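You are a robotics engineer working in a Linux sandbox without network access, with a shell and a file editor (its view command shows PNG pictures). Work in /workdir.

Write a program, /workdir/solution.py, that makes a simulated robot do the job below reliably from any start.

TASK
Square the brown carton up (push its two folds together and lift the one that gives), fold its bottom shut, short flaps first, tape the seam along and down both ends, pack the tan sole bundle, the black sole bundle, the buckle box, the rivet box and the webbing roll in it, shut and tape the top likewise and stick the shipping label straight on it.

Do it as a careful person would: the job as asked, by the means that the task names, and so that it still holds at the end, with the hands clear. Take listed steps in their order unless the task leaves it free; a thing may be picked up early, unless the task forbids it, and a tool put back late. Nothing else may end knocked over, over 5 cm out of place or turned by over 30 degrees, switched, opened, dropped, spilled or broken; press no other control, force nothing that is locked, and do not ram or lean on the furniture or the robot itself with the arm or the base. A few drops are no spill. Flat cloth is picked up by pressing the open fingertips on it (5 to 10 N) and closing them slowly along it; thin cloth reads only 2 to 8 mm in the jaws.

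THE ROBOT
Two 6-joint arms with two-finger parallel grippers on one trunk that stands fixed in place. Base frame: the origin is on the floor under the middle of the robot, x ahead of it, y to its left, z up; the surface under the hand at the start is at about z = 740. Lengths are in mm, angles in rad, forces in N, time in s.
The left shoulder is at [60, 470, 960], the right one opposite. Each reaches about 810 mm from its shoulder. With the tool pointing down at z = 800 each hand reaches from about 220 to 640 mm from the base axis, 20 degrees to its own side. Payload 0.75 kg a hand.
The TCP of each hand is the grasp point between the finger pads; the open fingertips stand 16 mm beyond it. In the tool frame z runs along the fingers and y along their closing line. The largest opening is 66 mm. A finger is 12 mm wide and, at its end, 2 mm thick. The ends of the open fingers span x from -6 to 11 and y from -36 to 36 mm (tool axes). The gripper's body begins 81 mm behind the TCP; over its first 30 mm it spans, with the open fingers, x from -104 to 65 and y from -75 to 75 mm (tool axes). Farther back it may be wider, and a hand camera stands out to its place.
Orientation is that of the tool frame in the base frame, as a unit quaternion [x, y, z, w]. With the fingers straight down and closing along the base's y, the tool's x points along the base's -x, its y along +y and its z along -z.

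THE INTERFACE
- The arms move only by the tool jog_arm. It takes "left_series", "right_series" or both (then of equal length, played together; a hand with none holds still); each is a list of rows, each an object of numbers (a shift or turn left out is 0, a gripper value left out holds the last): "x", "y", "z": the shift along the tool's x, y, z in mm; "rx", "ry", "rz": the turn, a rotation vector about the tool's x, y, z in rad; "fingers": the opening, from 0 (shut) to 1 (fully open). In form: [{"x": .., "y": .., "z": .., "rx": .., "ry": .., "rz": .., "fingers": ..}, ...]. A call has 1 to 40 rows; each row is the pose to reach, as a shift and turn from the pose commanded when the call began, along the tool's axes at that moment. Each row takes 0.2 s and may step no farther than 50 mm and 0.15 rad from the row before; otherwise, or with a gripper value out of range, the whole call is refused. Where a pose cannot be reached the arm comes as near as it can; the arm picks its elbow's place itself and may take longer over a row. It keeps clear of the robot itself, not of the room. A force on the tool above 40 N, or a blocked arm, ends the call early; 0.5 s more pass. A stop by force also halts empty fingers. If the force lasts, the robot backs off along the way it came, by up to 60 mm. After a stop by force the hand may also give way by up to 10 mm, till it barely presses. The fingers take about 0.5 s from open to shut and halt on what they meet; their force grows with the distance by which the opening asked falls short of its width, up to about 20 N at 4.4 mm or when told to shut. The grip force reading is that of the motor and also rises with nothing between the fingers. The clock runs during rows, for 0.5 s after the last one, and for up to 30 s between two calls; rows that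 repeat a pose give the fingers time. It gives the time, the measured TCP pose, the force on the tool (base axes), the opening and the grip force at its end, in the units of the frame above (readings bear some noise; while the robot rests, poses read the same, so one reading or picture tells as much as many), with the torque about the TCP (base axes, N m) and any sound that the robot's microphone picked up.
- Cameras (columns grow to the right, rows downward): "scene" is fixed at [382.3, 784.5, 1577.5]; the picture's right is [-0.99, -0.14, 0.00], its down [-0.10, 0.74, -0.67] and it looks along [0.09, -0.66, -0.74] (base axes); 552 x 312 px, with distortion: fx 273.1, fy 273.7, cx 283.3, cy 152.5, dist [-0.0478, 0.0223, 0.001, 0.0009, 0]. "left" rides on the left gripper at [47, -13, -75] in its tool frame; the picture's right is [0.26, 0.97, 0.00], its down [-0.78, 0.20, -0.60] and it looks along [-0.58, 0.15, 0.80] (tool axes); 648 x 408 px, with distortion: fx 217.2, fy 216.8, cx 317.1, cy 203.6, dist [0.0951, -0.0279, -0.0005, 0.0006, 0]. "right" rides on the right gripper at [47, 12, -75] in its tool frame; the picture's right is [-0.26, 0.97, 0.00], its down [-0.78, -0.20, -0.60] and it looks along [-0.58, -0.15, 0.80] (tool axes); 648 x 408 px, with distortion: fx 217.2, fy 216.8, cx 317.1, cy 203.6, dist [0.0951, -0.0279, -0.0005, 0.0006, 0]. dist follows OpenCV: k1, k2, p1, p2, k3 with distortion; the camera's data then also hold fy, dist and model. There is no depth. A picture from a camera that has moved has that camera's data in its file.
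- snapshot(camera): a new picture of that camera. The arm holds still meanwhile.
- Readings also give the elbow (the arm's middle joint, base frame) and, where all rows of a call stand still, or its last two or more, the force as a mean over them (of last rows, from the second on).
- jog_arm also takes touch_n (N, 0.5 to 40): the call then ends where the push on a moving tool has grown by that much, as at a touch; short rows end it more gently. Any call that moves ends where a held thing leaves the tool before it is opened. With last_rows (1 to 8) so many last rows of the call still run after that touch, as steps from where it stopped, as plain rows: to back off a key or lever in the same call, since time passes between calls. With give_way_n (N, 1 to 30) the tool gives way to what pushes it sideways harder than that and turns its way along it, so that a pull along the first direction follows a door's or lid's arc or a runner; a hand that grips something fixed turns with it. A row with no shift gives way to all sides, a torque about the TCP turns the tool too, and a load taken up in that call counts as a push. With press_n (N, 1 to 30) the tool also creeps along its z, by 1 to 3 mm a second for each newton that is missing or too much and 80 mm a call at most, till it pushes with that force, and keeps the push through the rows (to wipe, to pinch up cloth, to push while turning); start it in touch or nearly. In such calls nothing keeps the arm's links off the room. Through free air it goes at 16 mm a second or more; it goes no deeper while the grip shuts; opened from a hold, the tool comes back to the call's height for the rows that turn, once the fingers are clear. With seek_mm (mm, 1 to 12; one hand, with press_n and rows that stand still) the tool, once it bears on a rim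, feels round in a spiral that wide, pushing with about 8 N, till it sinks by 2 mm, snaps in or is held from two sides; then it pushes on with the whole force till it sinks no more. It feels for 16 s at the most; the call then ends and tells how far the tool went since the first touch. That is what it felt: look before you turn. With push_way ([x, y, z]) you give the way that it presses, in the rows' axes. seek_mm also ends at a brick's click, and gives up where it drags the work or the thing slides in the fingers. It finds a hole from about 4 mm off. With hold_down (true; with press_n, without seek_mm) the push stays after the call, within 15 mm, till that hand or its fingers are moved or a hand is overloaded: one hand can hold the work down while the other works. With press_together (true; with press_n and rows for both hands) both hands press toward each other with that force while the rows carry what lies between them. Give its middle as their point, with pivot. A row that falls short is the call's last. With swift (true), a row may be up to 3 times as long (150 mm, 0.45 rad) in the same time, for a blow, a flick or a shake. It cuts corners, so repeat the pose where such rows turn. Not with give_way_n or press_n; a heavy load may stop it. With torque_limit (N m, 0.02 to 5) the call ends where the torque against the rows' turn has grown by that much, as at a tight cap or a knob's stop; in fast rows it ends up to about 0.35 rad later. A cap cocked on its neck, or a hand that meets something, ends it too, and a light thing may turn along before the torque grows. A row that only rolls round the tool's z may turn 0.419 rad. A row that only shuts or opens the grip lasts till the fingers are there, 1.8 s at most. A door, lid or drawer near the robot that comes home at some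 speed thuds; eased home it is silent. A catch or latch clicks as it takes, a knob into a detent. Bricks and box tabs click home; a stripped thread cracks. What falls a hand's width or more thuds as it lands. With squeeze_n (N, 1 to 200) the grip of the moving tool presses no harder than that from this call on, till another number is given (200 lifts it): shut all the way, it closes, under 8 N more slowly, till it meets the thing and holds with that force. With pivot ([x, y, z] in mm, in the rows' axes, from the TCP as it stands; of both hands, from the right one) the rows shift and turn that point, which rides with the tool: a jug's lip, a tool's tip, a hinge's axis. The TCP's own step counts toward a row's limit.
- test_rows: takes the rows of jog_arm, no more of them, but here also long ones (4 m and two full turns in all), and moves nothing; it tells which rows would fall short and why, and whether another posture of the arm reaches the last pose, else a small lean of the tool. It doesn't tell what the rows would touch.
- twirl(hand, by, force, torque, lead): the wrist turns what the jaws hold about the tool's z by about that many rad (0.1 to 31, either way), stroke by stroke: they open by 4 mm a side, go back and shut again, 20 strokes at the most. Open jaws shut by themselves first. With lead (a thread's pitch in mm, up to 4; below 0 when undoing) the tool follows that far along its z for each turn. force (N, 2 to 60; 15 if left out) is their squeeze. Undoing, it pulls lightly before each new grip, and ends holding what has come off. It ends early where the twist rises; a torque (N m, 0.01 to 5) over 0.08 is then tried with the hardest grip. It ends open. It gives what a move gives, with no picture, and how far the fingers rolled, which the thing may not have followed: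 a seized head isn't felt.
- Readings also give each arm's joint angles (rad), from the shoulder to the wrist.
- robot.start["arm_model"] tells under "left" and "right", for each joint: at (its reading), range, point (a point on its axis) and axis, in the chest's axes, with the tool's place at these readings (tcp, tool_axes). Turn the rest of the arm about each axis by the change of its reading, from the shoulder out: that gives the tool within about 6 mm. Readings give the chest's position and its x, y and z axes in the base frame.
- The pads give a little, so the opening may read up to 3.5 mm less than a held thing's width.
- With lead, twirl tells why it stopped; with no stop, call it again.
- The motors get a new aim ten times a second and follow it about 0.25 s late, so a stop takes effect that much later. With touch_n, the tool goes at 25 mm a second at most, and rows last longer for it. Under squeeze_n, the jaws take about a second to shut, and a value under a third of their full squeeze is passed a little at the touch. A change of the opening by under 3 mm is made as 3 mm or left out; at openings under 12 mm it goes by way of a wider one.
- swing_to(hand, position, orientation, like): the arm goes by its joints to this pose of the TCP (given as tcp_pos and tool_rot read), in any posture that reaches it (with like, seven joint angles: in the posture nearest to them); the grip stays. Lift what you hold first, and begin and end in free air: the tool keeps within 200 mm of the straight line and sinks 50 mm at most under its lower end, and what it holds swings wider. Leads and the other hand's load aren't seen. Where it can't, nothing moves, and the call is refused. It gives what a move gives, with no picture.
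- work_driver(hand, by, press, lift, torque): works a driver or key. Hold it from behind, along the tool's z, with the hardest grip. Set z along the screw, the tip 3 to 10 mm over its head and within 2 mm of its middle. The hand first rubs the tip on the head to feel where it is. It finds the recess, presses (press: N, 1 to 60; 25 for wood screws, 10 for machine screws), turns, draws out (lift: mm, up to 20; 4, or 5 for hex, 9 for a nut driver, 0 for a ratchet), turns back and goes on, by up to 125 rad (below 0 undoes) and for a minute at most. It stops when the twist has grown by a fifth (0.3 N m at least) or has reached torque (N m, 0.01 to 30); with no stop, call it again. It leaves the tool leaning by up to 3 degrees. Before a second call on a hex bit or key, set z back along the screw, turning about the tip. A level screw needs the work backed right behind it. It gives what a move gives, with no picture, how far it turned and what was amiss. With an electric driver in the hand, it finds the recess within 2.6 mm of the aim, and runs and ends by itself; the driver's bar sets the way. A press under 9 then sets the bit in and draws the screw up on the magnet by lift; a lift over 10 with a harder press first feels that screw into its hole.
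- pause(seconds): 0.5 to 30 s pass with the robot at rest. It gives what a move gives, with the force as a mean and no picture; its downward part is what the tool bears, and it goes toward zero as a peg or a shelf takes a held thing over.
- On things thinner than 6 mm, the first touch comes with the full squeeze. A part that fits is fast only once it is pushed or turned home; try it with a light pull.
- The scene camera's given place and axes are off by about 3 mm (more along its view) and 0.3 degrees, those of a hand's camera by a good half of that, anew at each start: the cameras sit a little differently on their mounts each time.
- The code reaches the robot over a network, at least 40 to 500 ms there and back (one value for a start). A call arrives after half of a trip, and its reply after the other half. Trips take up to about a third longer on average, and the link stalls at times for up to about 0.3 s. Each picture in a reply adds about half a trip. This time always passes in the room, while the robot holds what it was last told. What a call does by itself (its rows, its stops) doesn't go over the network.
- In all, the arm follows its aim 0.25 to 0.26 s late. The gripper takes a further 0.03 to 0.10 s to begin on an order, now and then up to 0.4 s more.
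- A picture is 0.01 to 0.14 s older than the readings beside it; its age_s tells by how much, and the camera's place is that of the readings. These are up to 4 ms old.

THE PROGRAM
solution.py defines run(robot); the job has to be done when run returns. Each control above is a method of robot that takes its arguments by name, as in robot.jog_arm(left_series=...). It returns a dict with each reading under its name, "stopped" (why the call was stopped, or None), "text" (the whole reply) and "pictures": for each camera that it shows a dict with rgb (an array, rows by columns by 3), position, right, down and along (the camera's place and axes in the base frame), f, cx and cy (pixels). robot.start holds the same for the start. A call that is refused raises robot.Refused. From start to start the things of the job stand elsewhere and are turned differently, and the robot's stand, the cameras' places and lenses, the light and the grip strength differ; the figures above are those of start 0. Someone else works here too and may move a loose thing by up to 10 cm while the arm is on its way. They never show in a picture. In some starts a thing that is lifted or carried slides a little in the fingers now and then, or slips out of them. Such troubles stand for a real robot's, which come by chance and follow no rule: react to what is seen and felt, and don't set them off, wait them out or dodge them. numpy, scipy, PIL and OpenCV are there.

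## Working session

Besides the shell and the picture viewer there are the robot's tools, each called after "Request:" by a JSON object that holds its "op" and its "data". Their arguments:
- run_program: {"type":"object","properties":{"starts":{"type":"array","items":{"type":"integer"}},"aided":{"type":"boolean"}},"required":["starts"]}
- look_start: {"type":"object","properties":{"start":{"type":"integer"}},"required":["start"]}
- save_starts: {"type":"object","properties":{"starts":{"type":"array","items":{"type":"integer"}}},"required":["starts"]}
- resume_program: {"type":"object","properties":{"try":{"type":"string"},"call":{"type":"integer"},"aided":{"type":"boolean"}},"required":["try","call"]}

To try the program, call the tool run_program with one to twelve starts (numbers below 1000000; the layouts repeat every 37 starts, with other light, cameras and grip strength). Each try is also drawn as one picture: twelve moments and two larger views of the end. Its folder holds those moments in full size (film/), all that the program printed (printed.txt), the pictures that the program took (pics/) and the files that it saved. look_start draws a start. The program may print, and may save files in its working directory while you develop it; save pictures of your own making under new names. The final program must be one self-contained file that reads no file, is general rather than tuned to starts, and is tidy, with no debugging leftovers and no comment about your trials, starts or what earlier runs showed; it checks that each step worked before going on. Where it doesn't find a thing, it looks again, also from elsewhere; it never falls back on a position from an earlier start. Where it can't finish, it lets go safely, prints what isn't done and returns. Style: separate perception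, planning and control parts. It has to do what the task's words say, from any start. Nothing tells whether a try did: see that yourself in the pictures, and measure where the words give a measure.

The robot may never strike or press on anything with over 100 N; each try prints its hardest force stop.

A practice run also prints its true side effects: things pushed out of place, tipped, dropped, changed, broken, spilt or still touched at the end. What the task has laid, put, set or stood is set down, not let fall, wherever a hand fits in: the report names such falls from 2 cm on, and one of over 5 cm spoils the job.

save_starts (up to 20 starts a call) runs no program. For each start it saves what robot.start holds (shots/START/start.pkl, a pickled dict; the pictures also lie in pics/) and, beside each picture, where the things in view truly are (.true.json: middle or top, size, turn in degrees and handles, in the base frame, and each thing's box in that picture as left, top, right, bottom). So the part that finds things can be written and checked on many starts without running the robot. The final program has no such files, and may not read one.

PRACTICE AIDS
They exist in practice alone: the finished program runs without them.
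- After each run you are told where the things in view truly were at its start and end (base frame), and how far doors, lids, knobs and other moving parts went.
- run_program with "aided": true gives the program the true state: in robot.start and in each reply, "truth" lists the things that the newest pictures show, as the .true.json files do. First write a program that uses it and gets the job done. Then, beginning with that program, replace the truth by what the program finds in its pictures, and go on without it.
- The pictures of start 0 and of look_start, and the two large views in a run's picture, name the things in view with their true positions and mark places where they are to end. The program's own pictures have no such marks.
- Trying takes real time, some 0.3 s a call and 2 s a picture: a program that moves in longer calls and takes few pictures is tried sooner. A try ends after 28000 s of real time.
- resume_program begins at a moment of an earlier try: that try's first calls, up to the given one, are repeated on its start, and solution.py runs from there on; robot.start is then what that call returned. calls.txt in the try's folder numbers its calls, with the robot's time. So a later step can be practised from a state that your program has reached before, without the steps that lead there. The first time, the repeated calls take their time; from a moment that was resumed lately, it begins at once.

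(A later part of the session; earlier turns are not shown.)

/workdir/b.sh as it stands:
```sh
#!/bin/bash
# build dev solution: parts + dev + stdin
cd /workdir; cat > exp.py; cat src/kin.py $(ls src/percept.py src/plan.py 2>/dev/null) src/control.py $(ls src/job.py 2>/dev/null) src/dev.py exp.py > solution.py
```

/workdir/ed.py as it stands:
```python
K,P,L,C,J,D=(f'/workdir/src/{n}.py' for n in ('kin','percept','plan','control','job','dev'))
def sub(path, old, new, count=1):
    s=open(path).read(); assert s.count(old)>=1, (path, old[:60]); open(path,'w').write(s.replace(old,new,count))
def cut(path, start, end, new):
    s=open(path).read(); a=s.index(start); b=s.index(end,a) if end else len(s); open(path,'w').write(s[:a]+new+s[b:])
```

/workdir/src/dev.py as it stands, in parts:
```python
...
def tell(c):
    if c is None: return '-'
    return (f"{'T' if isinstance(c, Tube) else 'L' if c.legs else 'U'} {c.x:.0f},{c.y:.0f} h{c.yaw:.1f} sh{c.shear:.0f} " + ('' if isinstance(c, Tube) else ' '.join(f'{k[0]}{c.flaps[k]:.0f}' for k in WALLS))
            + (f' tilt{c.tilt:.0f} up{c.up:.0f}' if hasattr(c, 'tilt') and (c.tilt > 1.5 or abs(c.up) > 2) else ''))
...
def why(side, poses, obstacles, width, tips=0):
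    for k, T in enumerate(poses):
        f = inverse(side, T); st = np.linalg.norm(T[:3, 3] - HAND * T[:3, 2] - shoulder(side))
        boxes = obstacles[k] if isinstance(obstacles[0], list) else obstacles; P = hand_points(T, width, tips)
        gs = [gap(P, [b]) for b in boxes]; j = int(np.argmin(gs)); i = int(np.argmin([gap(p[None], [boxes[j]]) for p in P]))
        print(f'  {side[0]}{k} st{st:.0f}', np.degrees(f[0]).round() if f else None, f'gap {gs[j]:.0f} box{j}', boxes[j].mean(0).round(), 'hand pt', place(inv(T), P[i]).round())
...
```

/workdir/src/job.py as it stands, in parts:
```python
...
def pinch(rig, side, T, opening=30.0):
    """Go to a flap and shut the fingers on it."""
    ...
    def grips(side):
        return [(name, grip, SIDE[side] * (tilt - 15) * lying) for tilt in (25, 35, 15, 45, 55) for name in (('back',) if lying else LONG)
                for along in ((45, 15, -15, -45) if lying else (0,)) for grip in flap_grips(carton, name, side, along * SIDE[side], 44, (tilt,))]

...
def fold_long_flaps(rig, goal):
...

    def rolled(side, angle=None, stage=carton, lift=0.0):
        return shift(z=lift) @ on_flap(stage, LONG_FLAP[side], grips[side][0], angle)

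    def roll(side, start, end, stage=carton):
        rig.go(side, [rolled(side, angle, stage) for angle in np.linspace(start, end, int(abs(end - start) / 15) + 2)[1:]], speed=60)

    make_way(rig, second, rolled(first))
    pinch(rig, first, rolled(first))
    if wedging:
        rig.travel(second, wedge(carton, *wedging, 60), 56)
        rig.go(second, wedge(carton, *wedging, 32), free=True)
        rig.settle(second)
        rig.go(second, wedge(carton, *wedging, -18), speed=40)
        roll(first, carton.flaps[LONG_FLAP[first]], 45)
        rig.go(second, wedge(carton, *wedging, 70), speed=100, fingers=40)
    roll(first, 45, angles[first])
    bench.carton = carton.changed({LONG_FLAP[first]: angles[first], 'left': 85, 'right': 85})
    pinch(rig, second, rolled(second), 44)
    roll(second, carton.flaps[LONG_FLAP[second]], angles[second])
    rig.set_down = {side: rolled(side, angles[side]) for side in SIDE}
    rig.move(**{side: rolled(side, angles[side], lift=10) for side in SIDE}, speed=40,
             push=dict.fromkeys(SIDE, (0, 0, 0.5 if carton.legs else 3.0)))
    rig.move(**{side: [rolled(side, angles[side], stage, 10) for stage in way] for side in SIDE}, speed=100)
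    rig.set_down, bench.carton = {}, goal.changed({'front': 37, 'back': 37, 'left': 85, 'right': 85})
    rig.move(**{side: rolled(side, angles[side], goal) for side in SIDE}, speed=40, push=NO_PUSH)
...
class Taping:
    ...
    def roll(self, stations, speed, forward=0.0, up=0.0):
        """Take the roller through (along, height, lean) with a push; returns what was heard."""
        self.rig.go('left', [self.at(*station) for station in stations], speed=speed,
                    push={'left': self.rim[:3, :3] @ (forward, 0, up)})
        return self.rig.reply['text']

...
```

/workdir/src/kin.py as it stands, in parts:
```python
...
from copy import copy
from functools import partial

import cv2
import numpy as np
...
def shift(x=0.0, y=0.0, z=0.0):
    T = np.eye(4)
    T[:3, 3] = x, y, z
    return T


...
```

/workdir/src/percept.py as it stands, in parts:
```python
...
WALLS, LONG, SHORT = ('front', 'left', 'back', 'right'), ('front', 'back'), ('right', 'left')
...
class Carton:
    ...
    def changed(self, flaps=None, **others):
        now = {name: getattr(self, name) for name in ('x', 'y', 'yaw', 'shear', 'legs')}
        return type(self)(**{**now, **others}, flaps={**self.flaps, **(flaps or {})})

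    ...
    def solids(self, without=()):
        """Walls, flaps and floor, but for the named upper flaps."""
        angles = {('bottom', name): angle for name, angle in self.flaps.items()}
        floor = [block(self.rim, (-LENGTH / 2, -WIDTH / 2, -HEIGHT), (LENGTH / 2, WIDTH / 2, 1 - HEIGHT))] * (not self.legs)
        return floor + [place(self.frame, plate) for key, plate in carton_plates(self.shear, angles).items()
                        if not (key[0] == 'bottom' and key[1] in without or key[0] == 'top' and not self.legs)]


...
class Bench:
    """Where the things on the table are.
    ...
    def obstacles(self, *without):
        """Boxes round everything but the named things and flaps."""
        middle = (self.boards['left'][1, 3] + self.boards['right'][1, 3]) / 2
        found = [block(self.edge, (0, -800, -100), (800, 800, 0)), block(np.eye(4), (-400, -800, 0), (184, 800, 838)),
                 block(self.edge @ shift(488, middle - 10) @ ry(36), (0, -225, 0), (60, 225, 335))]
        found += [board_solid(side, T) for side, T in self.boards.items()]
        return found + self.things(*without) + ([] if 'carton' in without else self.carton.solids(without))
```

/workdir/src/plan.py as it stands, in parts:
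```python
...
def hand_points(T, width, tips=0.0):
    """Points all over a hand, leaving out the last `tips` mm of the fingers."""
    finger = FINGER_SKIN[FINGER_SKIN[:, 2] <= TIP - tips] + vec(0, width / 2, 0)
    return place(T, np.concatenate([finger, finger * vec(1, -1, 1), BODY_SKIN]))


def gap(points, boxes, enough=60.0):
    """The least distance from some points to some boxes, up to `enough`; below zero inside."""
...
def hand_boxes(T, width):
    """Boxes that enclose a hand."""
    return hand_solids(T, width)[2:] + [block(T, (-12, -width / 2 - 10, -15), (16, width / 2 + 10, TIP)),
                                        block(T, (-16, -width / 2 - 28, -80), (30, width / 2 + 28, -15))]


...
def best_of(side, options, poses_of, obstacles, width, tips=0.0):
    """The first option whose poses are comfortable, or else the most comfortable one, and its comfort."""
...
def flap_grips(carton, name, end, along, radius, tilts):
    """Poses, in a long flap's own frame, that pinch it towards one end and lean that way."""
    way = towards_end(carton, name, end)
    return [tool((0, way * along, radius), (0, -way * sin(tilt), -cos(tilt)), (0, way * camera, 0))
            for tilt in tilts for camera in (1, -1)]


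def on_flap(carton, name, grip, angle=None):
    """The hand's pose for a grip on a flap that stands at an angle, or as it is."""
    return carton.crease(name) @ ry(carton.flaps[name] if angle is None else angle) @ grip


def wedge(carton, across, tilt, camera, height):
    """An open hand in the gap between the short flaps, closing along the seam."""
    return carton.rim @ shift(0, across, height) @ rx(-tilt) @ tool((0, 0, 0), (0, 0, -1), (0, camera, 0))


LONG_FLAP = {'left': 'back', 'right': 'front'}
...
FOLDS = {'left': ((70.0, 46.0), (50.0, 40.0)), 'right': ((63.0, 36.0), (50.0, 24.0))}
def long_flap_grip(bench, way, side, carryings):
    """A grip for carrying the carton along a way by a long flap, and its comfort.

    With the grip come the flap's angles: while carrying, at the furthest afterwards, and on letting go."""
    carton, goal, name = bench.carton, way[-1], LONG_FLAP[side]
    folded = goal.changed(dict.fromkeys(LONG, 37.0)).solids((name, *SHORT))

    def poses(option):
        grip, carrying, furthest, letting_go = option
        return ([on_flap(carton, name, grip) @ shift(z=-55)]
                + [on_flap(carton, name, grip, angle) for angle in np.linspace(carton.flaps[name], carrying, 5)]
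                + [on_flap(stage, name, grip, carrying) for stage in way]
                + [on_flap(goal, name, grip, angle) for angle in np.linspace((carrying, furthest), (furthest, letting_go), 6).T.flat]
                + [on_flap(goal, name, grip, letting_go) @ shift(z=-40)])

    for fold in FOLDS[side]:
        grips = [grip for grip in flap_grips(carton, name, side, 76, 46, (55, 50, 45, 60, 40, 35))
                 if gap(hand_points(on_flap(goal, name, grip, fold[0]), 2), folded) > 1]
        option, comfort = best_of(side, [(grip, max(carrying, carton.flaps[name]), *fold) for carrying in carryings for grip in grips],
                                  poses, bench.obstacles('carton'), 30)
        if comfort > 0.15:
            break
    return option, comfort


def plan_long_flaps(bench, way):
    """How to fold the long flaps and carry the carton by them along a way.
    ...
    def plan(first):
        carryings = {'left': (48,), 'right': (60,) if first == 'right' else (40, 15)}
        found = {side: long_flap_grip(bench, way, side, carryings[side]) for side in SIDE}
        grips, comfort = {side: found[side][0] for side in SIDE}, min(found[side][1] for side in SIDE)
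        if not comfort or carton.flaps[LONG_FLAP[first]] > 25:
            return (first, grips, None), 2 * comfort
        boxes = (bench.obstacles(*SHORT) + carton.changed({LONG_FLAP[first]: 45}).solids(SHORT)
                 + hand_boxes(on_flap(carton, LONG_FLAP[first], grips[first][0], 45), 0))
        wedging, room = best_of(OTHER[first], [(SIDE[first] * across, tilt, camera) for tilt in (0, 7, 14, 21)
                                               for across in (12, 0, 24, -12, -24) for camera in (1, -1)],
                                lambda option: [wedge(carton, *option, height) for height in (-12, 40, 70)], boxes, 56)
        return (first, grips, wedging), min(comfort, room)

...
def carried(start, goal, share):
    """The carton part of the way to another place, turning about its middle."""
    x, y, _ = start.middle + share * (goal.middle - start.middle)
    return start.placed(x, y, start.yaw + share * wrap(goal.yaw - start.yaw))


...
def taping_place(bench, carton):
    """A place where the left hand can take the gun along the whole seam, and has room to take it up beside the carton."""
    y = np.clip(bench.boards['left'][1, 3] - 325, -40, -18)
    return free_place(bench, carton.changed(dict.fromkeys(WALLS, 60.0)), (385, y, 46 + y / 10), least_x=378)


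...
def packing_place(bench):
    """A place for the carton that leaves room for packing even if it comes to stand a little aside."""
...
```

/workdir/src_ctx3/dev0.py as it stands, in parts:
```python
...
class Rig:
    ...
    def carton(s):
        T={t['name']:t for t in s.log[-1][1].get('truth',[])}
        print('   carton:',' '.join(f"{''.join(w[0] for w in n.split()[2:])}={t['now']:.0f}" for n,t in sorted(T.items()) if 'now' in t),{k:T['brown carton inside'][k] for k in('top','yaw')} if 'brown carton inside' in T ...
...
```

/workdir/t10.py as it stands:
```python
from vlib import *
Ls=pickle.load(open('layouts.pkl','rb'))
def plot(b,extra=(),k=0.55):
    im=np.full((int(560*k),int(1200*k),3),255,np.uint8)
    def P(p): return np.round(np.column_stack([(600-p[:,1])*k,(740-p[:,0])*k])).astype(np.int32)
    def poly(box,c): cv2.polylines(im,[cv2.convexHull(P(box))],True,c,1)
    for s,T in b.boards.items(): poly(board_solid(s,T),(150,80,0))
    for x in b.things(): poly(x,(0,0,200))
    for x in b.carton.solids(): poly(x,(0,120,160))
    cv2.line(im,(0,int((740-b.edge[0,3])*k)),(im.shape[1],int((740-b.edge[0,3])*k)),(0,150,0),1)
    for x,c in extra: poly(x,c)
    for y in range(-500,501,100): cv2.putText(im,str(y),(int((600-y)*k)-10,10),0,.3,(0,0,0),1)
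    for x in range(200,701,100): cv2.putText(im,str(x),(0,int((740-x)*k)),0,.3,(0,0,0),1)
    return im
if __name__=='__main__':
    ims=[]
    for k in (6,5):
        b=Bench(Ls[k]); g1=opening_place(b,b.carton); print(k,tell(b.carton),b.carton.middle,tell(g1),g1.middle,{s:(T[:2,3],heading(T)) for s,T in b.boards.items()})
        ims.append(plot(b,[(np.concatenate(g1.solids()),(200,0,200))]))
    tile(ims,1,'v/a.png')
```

```bash
cd /workdir; cat > t30.py <<'E'
from t10 import *
for k in (19,5):
  b=Bench(Ls[k]); p=packing_place(b)
  for h in (94,97,100,104,108):
    for dy in (0,-12):
      b.carton=c=p.changed(dict(left=75,right=75,front=-4,back=-4),yaw=h,y=p.y+dy); g=taping_place(b,c); way=[carried(c,g,s) for s in np.linspace(0,1,7)[1:]]
      print(k,tell(c)[:20],tell(g)[:20],[(s,round(float(long_flap_grip(b,way,s,cs)[1]),2)) for s,cs in (('left',(48,)),('right',(40,15)),('right',(60,)))],end=' ')
      try: r=plan_long_flaps(b,way); print(r[0],r[2])
      except Trouble: print('NONE')
b=Bench(Ls[19]); b.carton=c=packing_place(b).changed(dict(left=75,right=75,front=-4,back=-4),yaw=100); g=taping_place(b,c)
for G in flap_grips(c,'back','left',76,46,(55,60,65)):
    print(G[:3,2].round(2),G[:3,0].round(2)); why('left',[on_flap(c,'back',G)@shift(z=-55),on_flap(c,'back',G),on_flap(c,'back',G,48),on_flap(g,'back',G,48),on_flap(g,'back',G,70)],b.obstacles('carton'),30)
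E
python3 t30.py
```

```text
19 U 380,-45 h94.0 sh90 U 385,-40 h42.0 sh90 [('left', 0.42), ('right', 1.0), ('right', 1.0)] left (24.0, 0, -1)
19 U 380,-57 h94.0 sh90 U 385,-40 h42.0 sh90 [('left', 0.42), ('right', 1.0), ('right', 1.0)] left (24.0, 0, -1)
19 U 380,-45 h97.0 sh90 U 385,-40 h42.0 sh90 [('left', 0.4), ('right', 1.0), ('right', 1.0)] left (24.0, 0, -1)
19 U 380,-57 h97.0 sh90 U 385,-40 h42.0 sh90 [('left', 0.27), ('right', 1.0), ('right', 1.0)] left (24.0, 0, -1)
19 U 380,-45 h100.0 sh9 U 385,-40 h42.0 sh90 [('left', 0.0), ('right', 1.0), ('right', 1.0)] NONE
19 U 380,-57 h100.0 sh9 U 385,-40 h42.0 sh90 [('left', 0.0), ('right', 1.0), ('right', 1.0)] NONE
19 U 380,-45 h104.0 sh9 U 385,-40 h42.0 sh90 [('left', 0.0), ('right', 1.0), ('right', 1.0)] NONE
19 U 380,-57 h104.0 sh9 U 385,-40 h42.0 sh90 [('left', 0.0), ('right', 1.0), ('right', 1.0)] NONE
19 U 380,-45 h108.0 sh9 U 385,-40 h42.0 sh90 [('left', 0.0), ('right', 1.0), ('right', 1.0)] NONE
19 U 380,-57 h108.0 sh9 U 385,-40 h42.0 sh90 [('left', 0.0), ('right', 1.0), ('right', 1.0)] NONE
5 U 380,-45 h94.0 sh90 U 385,-18 h44.2 sh90 [('left', 0.82), ('right', 1.0), ('right', 1.0)] left (24.0, 0, -1)
5 U 380,-57 h94.0 sh90 U 385,-18 h44.2 sh90 [('left', 0.82), ('right', 1.0), ('right', 1.0)] left (24.0, 0, -1)
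5 U 380,-45 h97.0 sh90 U 385,-18 h44.2 sh90 [('left', 0.5), ('right', 1.0), ('right', 1.0)] left (24.0, 0, -1)
5 U 380,-57 h97.0 sh90 U 385,-18 h44.2 sh90 [('left', 0.5), ('right', 1.0), ('right', 1.0)] left (24.0, 0, -1)
5 U 380,-45 h100.0 sh9 U 385,-18 h44.2 sh90 [('left', 0.48), ('right', 1.0), ('right', 1.0)] left (24.0, 0, -1)
5 U 380,-57 h100.0 sh9 U 385,-18 h44.2 sh90 [('left', 0.36), ('right', 1.0), ('right', 1.0)] left (24.0, 0, -1)
5 U 380,-45 h104.0 sh9 U 385,-18 h44.2 sh90 [('left', 0.0), ('right', 1.0), ('right', 1.0)] NONE
5 U 380,-57 h104.0 sh9 U 385,-18 h44.2 sh90 [('left', 0.0), ('right', 1.0), ('right', 1.0)] NONE
5 U 380,-45 h108.0 sh9 U 385,-18 h44.2 sh90 [('left', 0.0), ('right', 1.0), ('right', 1.0)] NONE
5 U 380,-57 h108.0 sh9 U 385,-18 h44.2 sh90 [('left', 0.0), ('right', 1.0), ('right', 1.0)] NONE
[ 0.   0.8 -0.6] [ 0.  -0.6 -0.8]
  l0 st425 [  29.   23.  102.   74.   43. -101.] gap 60 box0 [600.   0. 690.] hand pt [-16.  15. -72.]
  l1 st448 [  34.   30.   96.   77.   39. -101.] gap 60 box0 [600.   0. 690.] hand pt [-16.  15. -72.]
  l2 st359 [ 50.  26. 119. 175.  32. 129.] gap 57 box6 [445. 216. 778.] hand pt [ 66. -35. -72.]
  l3 st573 [  33.   60.   49.   72.   72. -158.] gap 49 box7 [530. 169. 778.] hand pt [  25.  -76. -112.]
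  l4 st544 [ 32.  59.  63.  89.  70. 166.] gap 21 box7 [530. 169. 778.] hand pt [   8.  -76. -112.]
[ 0.   0.8 -0.6] [0.  0.6 0.8]
  l0 st425 [ 29.  23. 102.  74.  43.  79.] gap 60 box0 [600.   0. 690.] hand pt [-16.  15. -72.]
  l1 st448 [34. 30. 96. 77. 39. 79.] gap 56 box5 [445. 216. 778.] hand pt [-105.  -30.  -92.]
  l2 st359 [ 50.  26. 119. 175.  32. -51.] gap 29 box5 [445. 216. 778.] hand pt [-105.   30.  -92.]
  l3 st573 [33. 60. 49. 72. 72. 22.] gap 49 box7 [530. 169. 778.] hand pt [ -25.   76. -112.]
  l4 st544 [ 32.  59.  63.  89.  70. -14.] gap 21 box7 [530. 169. 778.] hand pt [  -8.   76. -112.]
[ 0.   0.9 -0.5] [ 0.  -0.5 -0.9]
  l0 st413 [  28.   23.  105.   84.   45. -112.] gap 60 box0 [600.   0. 690.] hand pt [-16.  15. -72.]
  l1 st439 [  33.   31.   98.   88.   41. -112.] gap 60 box0 [600.   0. 690.] hand pt [-16.  15. -72.]
  l2 st357 [ 47.  28. 119. 165.  38. 136.] gap 48 box6 [445. 216. 778.] hand pt [ 66. -35. -72.]
  l3 st587 [  32.   66.   40.   73.   78. -155.] gap 44 box7 [530. 169. 778.] hand pt [  25.  -76. -112.]
  l4 st562 [ 31.  64.  55.  87.  75. 170.] gap 21 box7 [530. 169. 778.] hand pt [   0.  -76. -112.]
[ 0.   0.9 -0.5] [0.  0.5 0.9]
  l0 st413 [ 28.  23. 105.  84.  45.  68.] gap 60 box0 [600.   0. 690.] hand pt [-16.  15. -72.]
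  l1 st439 [33. 31. 98. 88. 41. 68.] gap 43 box5 [445. 216. 778.] hand pt [-105.  -30.  -92.]
  l2 st357 [ 47.  28. 119. 165.  38. -44.] gap 20 box5 [445. 216. 778.] hand pt [-105.   30.  -92.]
  l3 st587 [32. 66. 40. 73. 78. 25.] gap 44 box7 [530. 169. 778.] hand pt [ -25.   76. -112.]
  l4 st562 [ 31.  64.  55.  87.  75. -10.] gap 21 box7 [530. 169. 778.] hand pt [   0.   76. -112.]
[ 0.   0.9 -0.4] [ 0.  -0.4 -0.9]
  l0 st402 [  27.   25.  108.   94.   48. -122.] gap 60 box0 [600.   0. 690.] hand pt [-16.  15. -72.]
  l1 st431 [  33.   32.  101.   97.   44. -122.] gap 57 box6 [445. 216. 778.] hand pt [ 66.  35. -72.]
  l2 st357 [ 45.  30. 119. 157.  44. 141.] gap 40 box6 [445. 216. 778.] hand pt [ 66. -35. -72.]
  l3 st602 None gap 40 box7 [530. 169. 778.] hand pt [  25.  -76. -112.]
  l4 st580 [ 31.  69.  45.  85.  81. 175.] gap 21 box7 [530. 169. 778.] hand pt [  -8.  -76. -112.]
[ 0.   0.9 -0.4] [0.  0.4 0.9]
  l0 st402 [ 27.  25. 108.  94.  48.  58.] gap 53 box5 [445. 216. 778.] hand pt [-105.  -30.  -92.]
  l1 st431 [ 33.  32. 101.  97.  44.  58.] gap 30 box5 [445. 216. 778.] hand pt [-105.  -30.  -92.]
  l2 st357 [ 45.  30. 119. 157.  44. -39.] gap 11 box5 [445. 216. 778.] hand pt [-105.   30.  -92.]
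  l3 st602 None gap 40 box7 [530. 169. 778.] hand pt [ -25.   76. -112.]
  l4 st580 [31. 69. 45. 85. 81. -5.] gap 21 box7 [530. 169. 778.] hand pt [   8.   76. -112.]
```

```bash
cd /workdir; python3 - <<'E'
from ed import *
sub(L,"carryings = {'left': (48,), 'right'","carryings = {'left': (48, 38, 30), 'right'")
sub(L,'''        boxes = (bench.obstacles(*SHORT) + carton.changed({LONG_FLAP[first]: 45}).solids(SHORT)
                 + hand_boxes(on_flap(carton, LONG_FLAP[first], grips[first][0], 45), 0))
''','''        over = min(45, grips[first][1])
        boxes = (bench.obstacles(*SHORT) + carton.changed({LONG_FLAP[first]: over}).solids(SHORT)
                 + hand_boxes(on_flap(carton, LONG_FLAP[first], grips[first][0], over), 0))
''')
sub(J,'''    pinch(rig, first, rolled(first))
    if wedging:
''','''    pinch(rig, first, rolled(first))
    over = min(45, angles[first])
    if wedging:
''')
sub(J,"roll(first, carton.flaps[LONG_FLAP[first]], 45)","roll(first, carton.flaps[LONG_FLAP[first]], over)")
sub(J,"    roll(first, 45, angles[first])\n","    roll(first, over, angles[first])\n")
E
sed -i 's/(48,))/(48,38,30))/; /^b=Bench(Ls\[19\]); b.carton/,$d' t30.py; python3 t30.py; cat mockall.sh
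```

```text
19 U 380,-45 h94.0 sh90 U 385,-40 h42.0 sh90 [('left', 0.42), ('right', 1.0), ('right', 1.0)] left (24.0, 0, -1)
19 U 380,-57 h94.0 sh90 U 385,-40 h42.0 sh90 [('left', 0.42), ('right', 1.0), ('right', 1.0)] left (24.0, 0, -1)
19 U 380,-45 h97.0 sh90 U 385,-40 h42.0 sh90 [('left', 0.4), ('right', 1.0), ('right', 1.0)] left (24.0, 0, -1)
19 U 380,-57 h97.0 sh90 U 385,-40 h42.0 sh90 [('left', 0.27), ('right', 1.0), ('right', 1.0)] left (24.0, 0, -1)
19 U 380,-45 h100.0 sh9 U 385,-40 h42.0 sh90 [('left', 0.42), ('right', 1.0), ('right', 1.0)] NONE
19 U 380,-57 h100.0 sh9 U 385,-40 h42.0 sh90 [('left', 0.49), ('right', 1.0), ('right', 1.0)] NONE
19 U 380,-45 h104.0 sh9 U 385,-40 h42.0 sh90 [('left', 0.39), ('right', 1.0), ('right', 1.0)] NONE
19 U 380,-57 h104.0 sh9 U 385,-40 h42.0 sh90 [('left', 0.45), ('right', 1.0), ('right', 1.0)] NONE
19 U 380,-45 h108.0 sh9 U 385,-40 h42.0 sh90 [('left', 0.36), ('right', 1.0), ('right', 1.0)] NONE
19 U 380,-57 h108.0 sh9 U 385,-40 h42.0 sh90 [('left', 0.43), ('right', 1.0), ('right', 1.0)] NONE
5 U 380,-45 h94.0 sh90 U 385,-18 h44.2 sh90 [('left', 0.82), ('right', 1.0), ('right', 1.0)] left (24.0, 0, -1)
5 U 380,-57 h94.0 sh90 U 385,-18 h44.2 sh90 [('left', 0.82), ('right', 1.0), ('right', 1.0)] left (24.0, 0, -1)
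5 U 380,-45 h97.0 sh90 U 385,-18 h44.2 sh90 [('left', 0.62), ('right', 1.0), ('right', 1.0)] left (0.0, 0, 1)
5 U 380,-57 h97.0 sh90 U 385,-18 h44.2 sh90 [('left', 0.62), ('right', 1.0), ('right', 1.0)] left (0.0, 0, 1)
5 U 380,-45 h100.0 sh9 U 385,-18 h44.2 sh90 [('left', 0.62), ('right', 1.0), ('right', 1.0)] left (0.0, 0, 1)
5 U 380,-57 h100.0 sh9 U 385,-18 h44.2 sh90 [('left', 0.62), ('right', 1.0), ('right', 1.0)] left (0.0, 0, 1)
5 U 380,-45 h104.0 sh9 U 385,-18 h44.2 sh90 [('left', 0.27), ('right', 1.0), ('right', 1.0)] left (0.0, 0, 1)
5 U 380,-57 h104.0 sh9 U 385,-18 h44.2 sh90 [('left', 0.27), ('right', 1.0), ('right', 1.0)] left (0.0, 0, 1)
5 U 380,-45 h108.0 sh9 U 385,-18 h44.2 sh90 [('left', 0.16), ('right', 1.0), ('right', 1.0)] NONE
5 U 380,-57 h108.0 sh9 U 385,-18 h44.2 sh90 [('left', 0.16), ('right', 1.0), ('right', 1.0)] NONE
#!/bin/bash
# mockall.sh [starts...]
S="${@:-$(seq 0 36)}"
export OMP_NUM_THREADS=1 OPENBLAS_NUM_THREADS=1
echo $S | tr ' ' '\n' | xargs -P 2 -I{} sh -c 'python3 mock.py $FLAGS {} > /tmp/mock_{}.txt 2>&1'
for s in $S; do cat /tmp/mock_$s.txt | cut -c1-170 | tr '\n' '|' | sed 's/  */ /g' | cut -c1-420; echo; done
```

```bash
cd /workdir; python3 - <<'E'
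from ed import *
cut(L,"    for fold in FOLDS[side]:\n        grips","    return option, comfort\n\n\ndef plan_long",'''    for fold, carrying in product(FOLDS[side], carryings):
        options = [(grip, max(carrying, carton.flaps[name]), *fold) for grip in flap_grips(carton, name, side, 76, 46, (55, 50, 45, 60, 40, 35))
                   if gap(hand_points(on_flap(goal, name, grip, fold[0]), 2), folded) > 1]
        option, comfort = best_of(side, options, poses, bench.obstacles('carton'), 30)
        if comfort > 0.15:
            break
''')
sub(K,"from functools import partial\n","from functools import partial\nfrom itertools import product\n")
E
cat >> t30.py <<'E'
b=Bench(Ls[19]); b.carton=c=packing_place(b).changed(dict(left=75,right=75,front=-4,back=-4),yaw=100); g=taping_place(b,c); way=[carried(c,g,s) for s in np.linspace(0,1,7)[1:]]
o=long_flap_grip(b,way,'left',(48,38,30))[0]; G=o[0]; print(G[:3,2].round(2),G[:3,0].round(2),o[1:])
boxes=b.obstacles(*SHORT)+c.changed({'back':o[1]}).solids(SHORT)+hand_boxes(on_flap(c,'back',G,o[1]),0)
for w in ((24,0,-1),(24,0,1),(0,0,1),(0,0,-1),(24,14,-1),(36,0,-1)): print(w); why('right',[wedge(c,*w,h) for h in (-12,40,70)],boxes,56)
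E
python3 t30.py
```

```text
19 U 380,-45 h94.0 sh90 U 385,-40 h42.0 sh90 [('left', 0.42), ('right', 1.0), ('right', 1.0)] left (24.0, 0, -1)
19 U 380,-57 h94.0 sh90 U 385,-40 h42.0 sh90 [('left', 0.42), ('right', 1.0), ('right', 1.0)] left (24.0, 0, -1)
19 U 380,-45 h97.0 sh90 U 385,-40 h42.0 sh90 [('left', 0.4), ('right', 1.0), ('right', 1.0)] left (24.0, 0, -1)
19 U 380,-57 h97.0 sh90 U 385,-40 h42.0 sh90 [('left', 0.27), ('right', 1.0), ('right', 1.0)] left (24.0, 0, -1)
19 U 380,-45 h100.0 sh9 U 385,-40 h42.0 sh90 [('left', 0.19), ('right', 1.0), ('right', 1.0)] left (0.0, 0, 1)
19 U 380,-57 h100.0 sh9 U 385,-40 h42.0 sh90 [('left', 0.49), ('right', 1.0), ('right', 1.0)] NONE
19 U 380,-45 h104.0 sh9 U 385,-40 h42.0 sh90 [('left', 0.39), ('right', 1.0), ('right', 1.0)] NONE
19 U 380,-57 h104.0 sh9 U 385,-40 h42.0 sh90 [('left', 0.45), ('right', 1.0), ('right', 1.0)] NONE
19 U 380,-45 h108.0 sh9 U 385,-40 h42.0 sh90 [('left', 0.36), ('right', 1.0), ('right', 1.0)] NONE
19 U 380,-57 h108.0 sh9 U 385,-40 h42.0 sh90 [('left', 0.43), ('right', 1.0), ('right', 1.0)] NONE
5 U 380,-45 h94.0 sh90 U 385,-18 h44.2 sh90 [('left', 0.82), ('right', 1.0), ('right', 1.0)] left (24.0, 0, -1)
5 U 380,-57 h94.0 sh90 U 385,-18 h44.2 sh90 [('left', 0.82), ('right', 1.0), ('right', 1.0)] left (24.0, 0, -1)
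5 U 380,-45 h97.0 sh90 U 385,-18 h44.2 sh90 [('left', 0.5), ('right', 1.0), ('right', 1.0)] left (24.0, 0, -1)
5 U 380,-57 h97.0 sh90 U 385,-18 h44.2 sh90 [('left', 0.5), ('right', 1.0), ('right', 1.0)] left (24.0, 0, -1)
5 U 380,-45 h100.0 sh9 U 385,-18 h44.2 sh90 [('left', 0.48), ('right', 1.0), ('right', 1.0)] left (24.0, 0, -1)
5 U 380,-57 h100.0 sh9 U 385,-18 h44.2 sh90 [('left', 0.36), ('right', 1.0), ('right', 1.0)] left (24.0, 0, -1)
5 U 380,-45 h104.0 sh9 U 385,-18 h44.2 sh90 [('left', 0.27), ('right', 1.0), ('right', 1.0)] left (0.0, 0, 1)
5 U 380,-57 h104.0 sh9 U 385,-18 h44.2 sh90 [('left', 0.27), ('right', 1.0), ('right', 1.0)] left (0.0, 0, 1)
5 U 380,-45 h108.0 sh9 U 385,-18 h44.2 sh90 [('left', 0.16), ('right', 1.0), ('right', 1.0)] NONE
5 U 380,-57 h108.0 sh9 U 385,-18 h44.2 sh90 [('left', 0.16), ('right', 1.0), ('right', 1.0)] NONE
[ 0.   0.8 -0.6] [0.  0.6 0.8] (38, 50.0, 40.0)
(24, 0, -1)
  r0 st522 [  55.   39.   72.    0.   69. -135.] gap 12 box28 [436. -35. 874.] hand pt [ 58.  35. -72.]
  r1 st533 [  55.   36.   68.    0.   76. -135.] gap 25 box31 [344.  85. 964.] hand pt [ 25. -76. -80.]
  r2 st542 [  55.   34.   65.    0.   81. -135.] gap 37 box31 [344.  85. 964.] hand pt [ 25. -76. -80.]
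(24, 0, 1)
  r0 st522 [55. 39. 72.  0. 69. 45.] gap -1 box18 [297. -60. 883.] hand pt [ 62.  28. -72.]
  r1 st533 [55. 36. 68.  0. 76. 45.] gap 25 box31 [344.  85. 964.] hand pt [-25.  76. -80.]
  r2 st542 [55. 34. 65.  0. 81. 45.] gap 37 box31 [344.  85. 964.] hand pt [-25.  76. -80.]
(0, 0, 1)
  r0 st539 [53. 43. 66.  0. 72. 43.] gap 12 box35 [384.  78. 915.] hand pt [-25.  76. -80.]
  r1 st550 [53. 40. 61.  0. 79. 43.] gap 21 box28 [436. -35. 874.] hand pt [-10.  38.  -9.]
  r2 st558 [53. 38. 57.  0. 84. 43.] gap 26 box28 [436. -35. 874.] hand pt [-6. 30. 16.]
(0, 0, -1)
  r0 st539 [  53.   43.   66.    0.   72. -137.] gap 3 box28 [436. -35. 874.] hand pt [ 29. -31. -60.]
  r1 st550 [  53.   40.   61.    0.   79. -137.] gap 15 box28 [436. -35. 874.] hand pt [ 18. -38. -12.]
  r2 st558 [  53.   38.   57.    0.   84. -137.] gap 22 box28 [436. -35. 874.] hand pt [ 11. -28.  16.]
(24, 14, -1)
  r0 st486 [  59.   33.   85.  -13.   54. -124.] gap 4 box18 [297. -60. 883.] hand pt [-38. -20. -92.]
  r1 st497 [  59.   29.   81.  -12.   61. -126.] gap 33 box31 [344.  85. 964.] hand pt [ 25. -76. -80.]
  r2 st506 [  59.   27.   78.  -12.   66. -127.] gap 46 box28 [436. -35. 874.] hand pt [ 11. -28.  16.]
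(36, 0, -1)
  r0 st514 [  56.   37.   75.    0.   67. -134.] gap 12 box28 [436. -35. 874.] hand pt [ 66.  35. -72.]
  r1 st525 [  56.   34.   71.    0.   75. -134.] gap 27 box31 [344.  85. 964.] hand pt [ 25. -76. -80.]
  r2 st534 [  56.   32.   68.    0.   80. -134.] gap 41 box18 [297. -60. 883.] hand pt [ -9. -36.  -2.]
```

```bash
cd /workdir; ./b.sh <<'E'
AID=False
E
time FLAGS=-n ./mockall.sh 0 5 7 9 14 18 19 22 6 12 | cut -c1-200
```

```text
[0] 493 finished| calls 495 sim 1190s cpu 35s|

[5] 504 finished| calls 506 sim 1193s cpu 35s open_tube/r/tan s:2|

[7] 504 finished| calls 506 sim 1203s cpu 44s shift_flat/r/tan s:1 open_tube/l/gun:-3 open_tube/r/tan s:1|

[9] 505 finished| calls 507 sim 1209s cpu 43s shift_flat/l/gun:-2 shift_flat/r/tan s:1 open_tube/l/gun:-0 open_tube/r/tan s:2|

[14] 503 finished| calls 505 sim 1208s cpu 57s open_tube/l/gun:-1|

[18] 493 finished| calls 495 sim 1178s cpu 50s|

[19] 503 finished| calls 505 sim 1186s cpu 39s shift_flat/r/tan s:1 open_tube/l/gun:-2 flip/l/gun:2|

[22] 504 finished| calls 506 sim 1209s cpu 38s open_tube/l/gun:3|

[6] 510 finished| calls 512 sim 1203s cpu 38s open_tube/r/tan s:2|

[12] 504 finished| calls 506 sim 1193s cpu 35s open_tube/l/gun:3|

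real	3m30.721s
user	6m52.491s
sys	0m0.664s
```

Request:
{"op": "run_program", "data": {"starts": [183,171,160,182,166,201,204,207,212,215,218,221], "aided": true}}

```text
start 183: the program ran to its end; ended at 1429 s after 806 calls; force stops 0; side effects: none; picture: runs/085_start183/film.png
truly, at the start (base frame, mm): tan sole bundle middle [405.0, -327.0, 768.0], turned -85.0 degrees; brown carton inside top [443.0, 19.0, 823.0], turned -96.0 degrees; black sole bundle middle [408.0, -417.0, 768.0], turned -85.0 degrees; buckle box middle [560.0, -315.0, 767.0], turned -92.0 degrees; rivet box middle [562.0, -393.0, 765.0], turned -92.0 degrees; webbing roll middle [549.0, -476.0, 761.0], turned -88.0 degrees; shipping label middle [525.0, 360.0, 824.0], turned -90.0 degrees; brown carton left bottom flap middle [403.0, 53.0, 748.0], turned to 0.0 degrees (shut 90.0, open 0.0); brown carton front bottom flap middle [396.0, 24.0, 742.0], turned to 0.0 degrees (shut 90.0, open 0.0); brown carton left wall middle [490.0, 44.0, 748.0], turned to 2.0 degrees (shut 90.0, open 0.0); red tape gun middle [453.0, 211.0, 778.0], turned 0.0 degrees; brown carton back bottom flap middle [379.0, -135.0, 751.0], turned to 0.0 degrees (shut 90.0, open 0.0); brown carton back wall middle [469.0, -145.0, 751.0], turned to 178.0 degrees (shut 90.0, open 0.0); brown carton left top flap middle [577.0, 34.0, 748.0], turned to 0.0 degrees (shut 90.0, open 0.0); tape and label board middle [460.0, 285.0, 744.0], turned -90.0 degrees; brown carton front top flap middle [578.0, 4.0, 742.0], turned to 0.0 degrees (shut 90.0, open 0.0)
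truly, at the end (base frame, mm): brown carton middle [528.0, -62.0, 792.0], turned 175.0 degrees; tan sole bundle middle [606.0, 23.0, 766.0], turned 177.0 degrees; buckle box middle [535.0, -4.0, 762.0], turned 177.0 degrees; shipping label middle [525.0, 360.0, 824.0], turned -90.0 degrees; label feeder middle [551.0, 360.0, 786.0], turned -90.0 degrees; tape and label board middle [460.0, 285.0, 744.0], turned -90.0 degrees; sample board middle [472.0, -400.0, 744.0], turned -88.0 degrees; red tape gun middle [470.0, 163.0, 778.0], turned 0.0 degrees; brown carton back top flap middle [539.0, 73.0, 873.0], turned to 42.8 degrees (shut 90.0, open 0.0); brown carton right top flap middle [464.0, 25.0, 841.0], turned to 87.1 degrees (shut 90.0, open 0.0); brown carton back wall middle [541.0, 101.0, 792.0], turned to 90.1 degrees (shut 90.0, open 0.0)
truly, parts that move: brown carton left bottom flap turns from 90 (shut) to 0 (open) degrees: 0 at the start, 0 to 138.4 on the way, 89.7 at the end; brown carton front bottom flap turns from 90 (shut) to 0 (open) degrees: 0 at the start, -1.1 to 90.3 on the way, 90.1 at the end; brown carton left wall turns from 90 (shut) to 0 (open) degrees: 2 at the start, 2 to 135 on the way, 89.9 at the end; brown carton back bottom flap turns from 90 (shut) to 0 (open) degrees: 0 at the start, -5.3 to 90.3 on the way, 90 at the end; brown carton back wall turns from 90 (shut) to 0 (open) degrees: 178 at the start, 45 to 178 on the way, 90.1 at the end; brown carton left top flap turns from 90 (shut) to 0 (open) degrees: 0 at the start, 0 to 133.5 on the way, 87.1 at the end; brown carton front top flap turns from 90 (shut) to 0 (open) degrees: 0 at the start, -74.3 to 90.3 on the way, 50.1 at the end; brown carton back top flap turns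 from 90 (shut) to 0 (open) degrees: 0 at the start, -78.4 to 90.3 on the way, 42.8 at the end
646 Trouble: a move was stopped: short of its goal
759 Trouble: a move was stopped: short of its goal
784 Trouble: the carton is not to be made out
799 Trouble: the carton is not to be made out
804 GAVE UP taping the top

start 171: the program ran to its end; ended at 567 s after 335 calls; force stops 0; side effects: none; picture: runs/085_start171/film.png
truly, at the start (base frame, mm): tan sole bundle middle [405.0, -199.0, 768.0], turned -87.0 degrees; brown carton inside top [422.0, 157.0, 823.0], turned -85.0 degrees; black sole bundle middle [405.0, -289.0, 768.0], turned -87.0 degrees; buckle box middle [560.0, -191.0, 767.0], turned -94.0 degrees; rivet box middle [560.0, -269.0, 765.0], turned -94.0 degrees; webbing roll middle [545.0, -352.0, 761.0], turned -90.0 degrees; shipping label middle [525.0, 510.0, 824.0], turned -90.0 degrees; brown carton left bottom flap middle [377.0, 184.0, 748.0], turned to 0.0 degrees (shut 90.0, open 0.0); brown carton front bottom flap middle [376.0, 154.0, 742.0], turned to 0.0 degrees (shut 90.0, open 0.0); brown carton left wall middle [465.0, 191.0, 748.0], turned to 2.0 degrees (shut 90.0, open 0.0); brown carton back bottom flap middle [388.0, -6.0, 751.0], turned to 0.0 degrees (shut 90.0, open 0.0); red tape gun middle [454.0, 360.0, 778.0], turned 0.0 degrees; brown carton back wall middle [479.0, 1.0, 751.0], turned to 178.0 degrees (shut 90.0, open 0.0); brown carton left top flap middle [552.0, 198.0, 748.0], turned to 0.0 degrees (shut 90.0, open 0.0); brown carton front top flap middle [558.0, 168.0, 742.0], turned to 0.0 degrees (shut 90.0, open 0.0)
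truly, at the end (base frame, mm): brown carton middle [481.0, 196.0, 871.0], turned 164.0 degrees; tan sole bundle middle [405.0, -199.0, 768.0], turned -87.0 degrees; black sole bundle middle [405.0, -289.0, 768.0], turned -87.0 degrees; rivet box middle [560.0, -269.0, 765.0], turned -94.0 degrees; webbing roll middle [545.0, -352.0, 761.0], turned -90.0 degrees; shipping label middle [525.0, 510.0, 824.0], turned -90.0 degrees; brown carton front bottom flap middle [473.0, 166.0, 948.0], turned to 50.0 degrees (shut 90.0, open 0.0); brown carton right bottom flap middle [389.0, 137.0, 920.0], turned to 87.9 degrees (shut 90.0, open 0.0); brown carton right wall middle [350.0, 148.0, 871.0], turned to 89.0 degrees (shut 90.0, open 0.0); red tape gun middle [454.0, 359.0, 778.0], turned 0.0 degrees; tape and label board middle [460.0, 435.0, 744.0], turned -90.0 degrees; brown carton back bottom flap middle [442.0, 69.0, 948.0], turned to 50.1 degrees (shut 90.0, open 0.0); sample board middle [470.0, -274.0, 744.0], turned -90.0 degrees; brown carton right top flap middle [350.0, 148.0, 784.0], turned to 0.1 degrees (shut 90.0, open 0.0); brown carton front top flap middle [481.0, 196.0, 780.0], turned to -0.1 degrees (shut 90.0, open 0.0); brown carton left bottom flap middle [526.0, 99.0, 920.0], turned to 87.9 degrees (shut 90.0, open 0.0)
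truly, parts that move: brown carton left bottom flap turns from 90 (shut) to 0 (open) degrees: 0 at the start, 0 to 138.1 on the way, 87.9 at the end; brown carton front bottom flap turns from 90 (shut) to 0 (open) degrees: 0 at the start, -1.9 to 90.3 on the way, 50 at the end; brown carton left wall turns from 90 (shut) to 0 (open) degrees: 2 at the start, 2 to 135 on the way, 89 at the end; brown carton back bottom flap turns from 90 (shut) to 0 (open) degrees: 0 at the start, -5.8 to 90.3 on the way, 50.1 at the end; brown carton back wall turns from 90 (shut) to 0 (open) degrees: 178 at the start, 45 to 178 on the way, 91 at the end; brown carton left top flap turns from 90 (shut) to 0 (open) degrees: 0 at the start, 0 to 0 on the way, 0 at the end; brown carton front top flap turns from 90 (shut) to 0 (open) degrees: 0 at the start, -0.9 to 1.8 on the way, -0.1 at the end; brown carton right bottom flap turns from 90 (shut) to 0 (open) degrees: -0 at the start, -0 to 140.1 on the way, 87.9 at the end
289 Trouble: the roller does not get over the edge
308 Trouble: the hands have no room to fold the long flaps
318 Trouble: the hands have no room to fold the long flaps
328 Trouble: the hands have no room to fold the long flaps
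333 GAVE UP taping the bottom

start 160: the program ran to its end; ended at 1474 s after 801 calls; force stops 0; side effects: none; picture: runs/085_start160/film.png
truly, at the start (base frame, mm): tan sole bundle middle [370.0, -340.0, 768.0], turned -66.0 degrees; brown carton inside top [363.0, 58.0, 823.0], turned -92.0 degrees; black sole bundle middle [403.0, -425.0, 768.0], turned -66.0 degrees; buckle box middle [512.0, -278.0, 767.0], turned -73.0 degrees; rivet box middle [540.0, -351.0, 765.0], turned -73.0 degrees; webbing roll middle [556.0, -434.0, 761.0], turned -69.0 degrees; shipping label middle [493.0, 410.0, 824.0], turned -88.0 degrees; sample board middle [458.0, -388.0, 744.0], turned -69.0 degrees; brown carton left bottom flap middle [321.0, 90.0, 748.0], turned to 0.0 degrees (shut 90.0, open 0.0); brown carton left wall middle [409.0, 87.0, 748.0], turned to 2.0 degrees (shut 90.0, open 0.0); brown carton front bottom flap middle [316.0, 60.0, 742.0], turned to 0.0 degrees (shut 90.0, open 0.0); brown carton left top flap middle [496.0, 84.0, 748.0], turned to 0.0 degrees (shut 90.0, open 0.0); brown carton front top flap middle [499.0, 54.0, 742.0], turned to 0.0 degrees (shut 90.0, open 0.0); brown carton back bottom flap middle [311.0, -100.0, 751.0], turned to 0.0 degrees (shut 90.0, open 0.0); brown carton right top flap middle [488.0, -136.0, 745.0], turned to -0.0 degrees (shut 90.0, open 0.0); brown carton back wall middle [402.0, -103.0, 751.0], turned to 178.0 degrees (shut 90.0, open 0.0)
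truly, at the end (base frame, mm): brown carton middle [447.0, -64.0, 792.0], turned -147.0 degrees; shipping label middle [378.0, 34.0, 845.0], turned -60.0 degrees; red tape gun middle [432.0, 255.0, 778.0], turned 3.0 degrees; tape and label board middle [430.0, 333.0, 744.0], turned -88.0 degrees; label feeder middle [519.0, 411.0, 786.0], turned -88.0 degrees; sample board middle [458.0, -388.0, 744.0], turned -69.0 degrees; brown carton back top flap middle [380.0, 40.0, 843.0], turned to 90.2 degrees (shut 90.0, open 0.0); brown carton back wall middle [358.0, 74.0, 792.0], turned to 90.0 degrees (shut 90.0, open 0.0); brown carton right top flap middle [342.0, -34.0, 839.0], turned to 90.0 degrees (shut 90.0, open 0.0); brown carton front top flap middle [424.0, -30.0, 843.0], turned to 90.3 degrees (shut 90.0, open 0.0); brown carton right wall middle [308.0, -56.0, 792.0], turned to 90.0 degrees (shut 90.0, open 0.0); brown carton left top flap middle [462.0, 44.0, 839.0], turned to 90.0 degrees (shut 90.0, open 0.0); brown carton left wall middle [496.0, 66.0, 792.0], turned to 90.0 degrees (shut 90.0, open 0.0)
truly, parts that move: brown carton left bottom flap turns from 90 (shut) to 0 (open) degrees: 0 at the start, 0 to 138.3 on the way, 89.7 at the end; brown carton left wall turns from 90 (shut) to 0 (open) degrees: 2 at the start, 2 to 135 on the way, 90 at the end; brown carton front bottom flap turns from 90 (shut) to 0 (open) degrees: 0 at the start, -0.9 to 90.3 on the way, 90 at the end; brown carton left top flap turns from 90 (shut) to 0 (open) degrees: 0 at the start, 0 to 135.8 on the way, 90 at the end; brown carton front top flap turns from 90 (shut) to 0 (open) degrees: 0 at the start, -76.3 to 90.3 on the way, 90.3 at the end; brown carton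 back bottom flap turns from 90 (shut) to 0 (open) degrees: 0 at the start, -5.9 to 90.3 on the way, 90 at the end; brown carton right top flap turns from 90 (shut) to 0 (open) degrees: -0 at the start, -0.1 to 135.8 on the way, 90 at the end; brown carton back wall turns from 90 (shut) to 0 (open) degrees: 178 at the start, 45 to 178 on the way, 90 at the end
652 Trouble: the roller does not get over the edge
799 finished

start 182: the program ran to its end; ended at 2183 s after 1022 calls; force stops 0; side effects: none; picture: runs/085_start182/film.png
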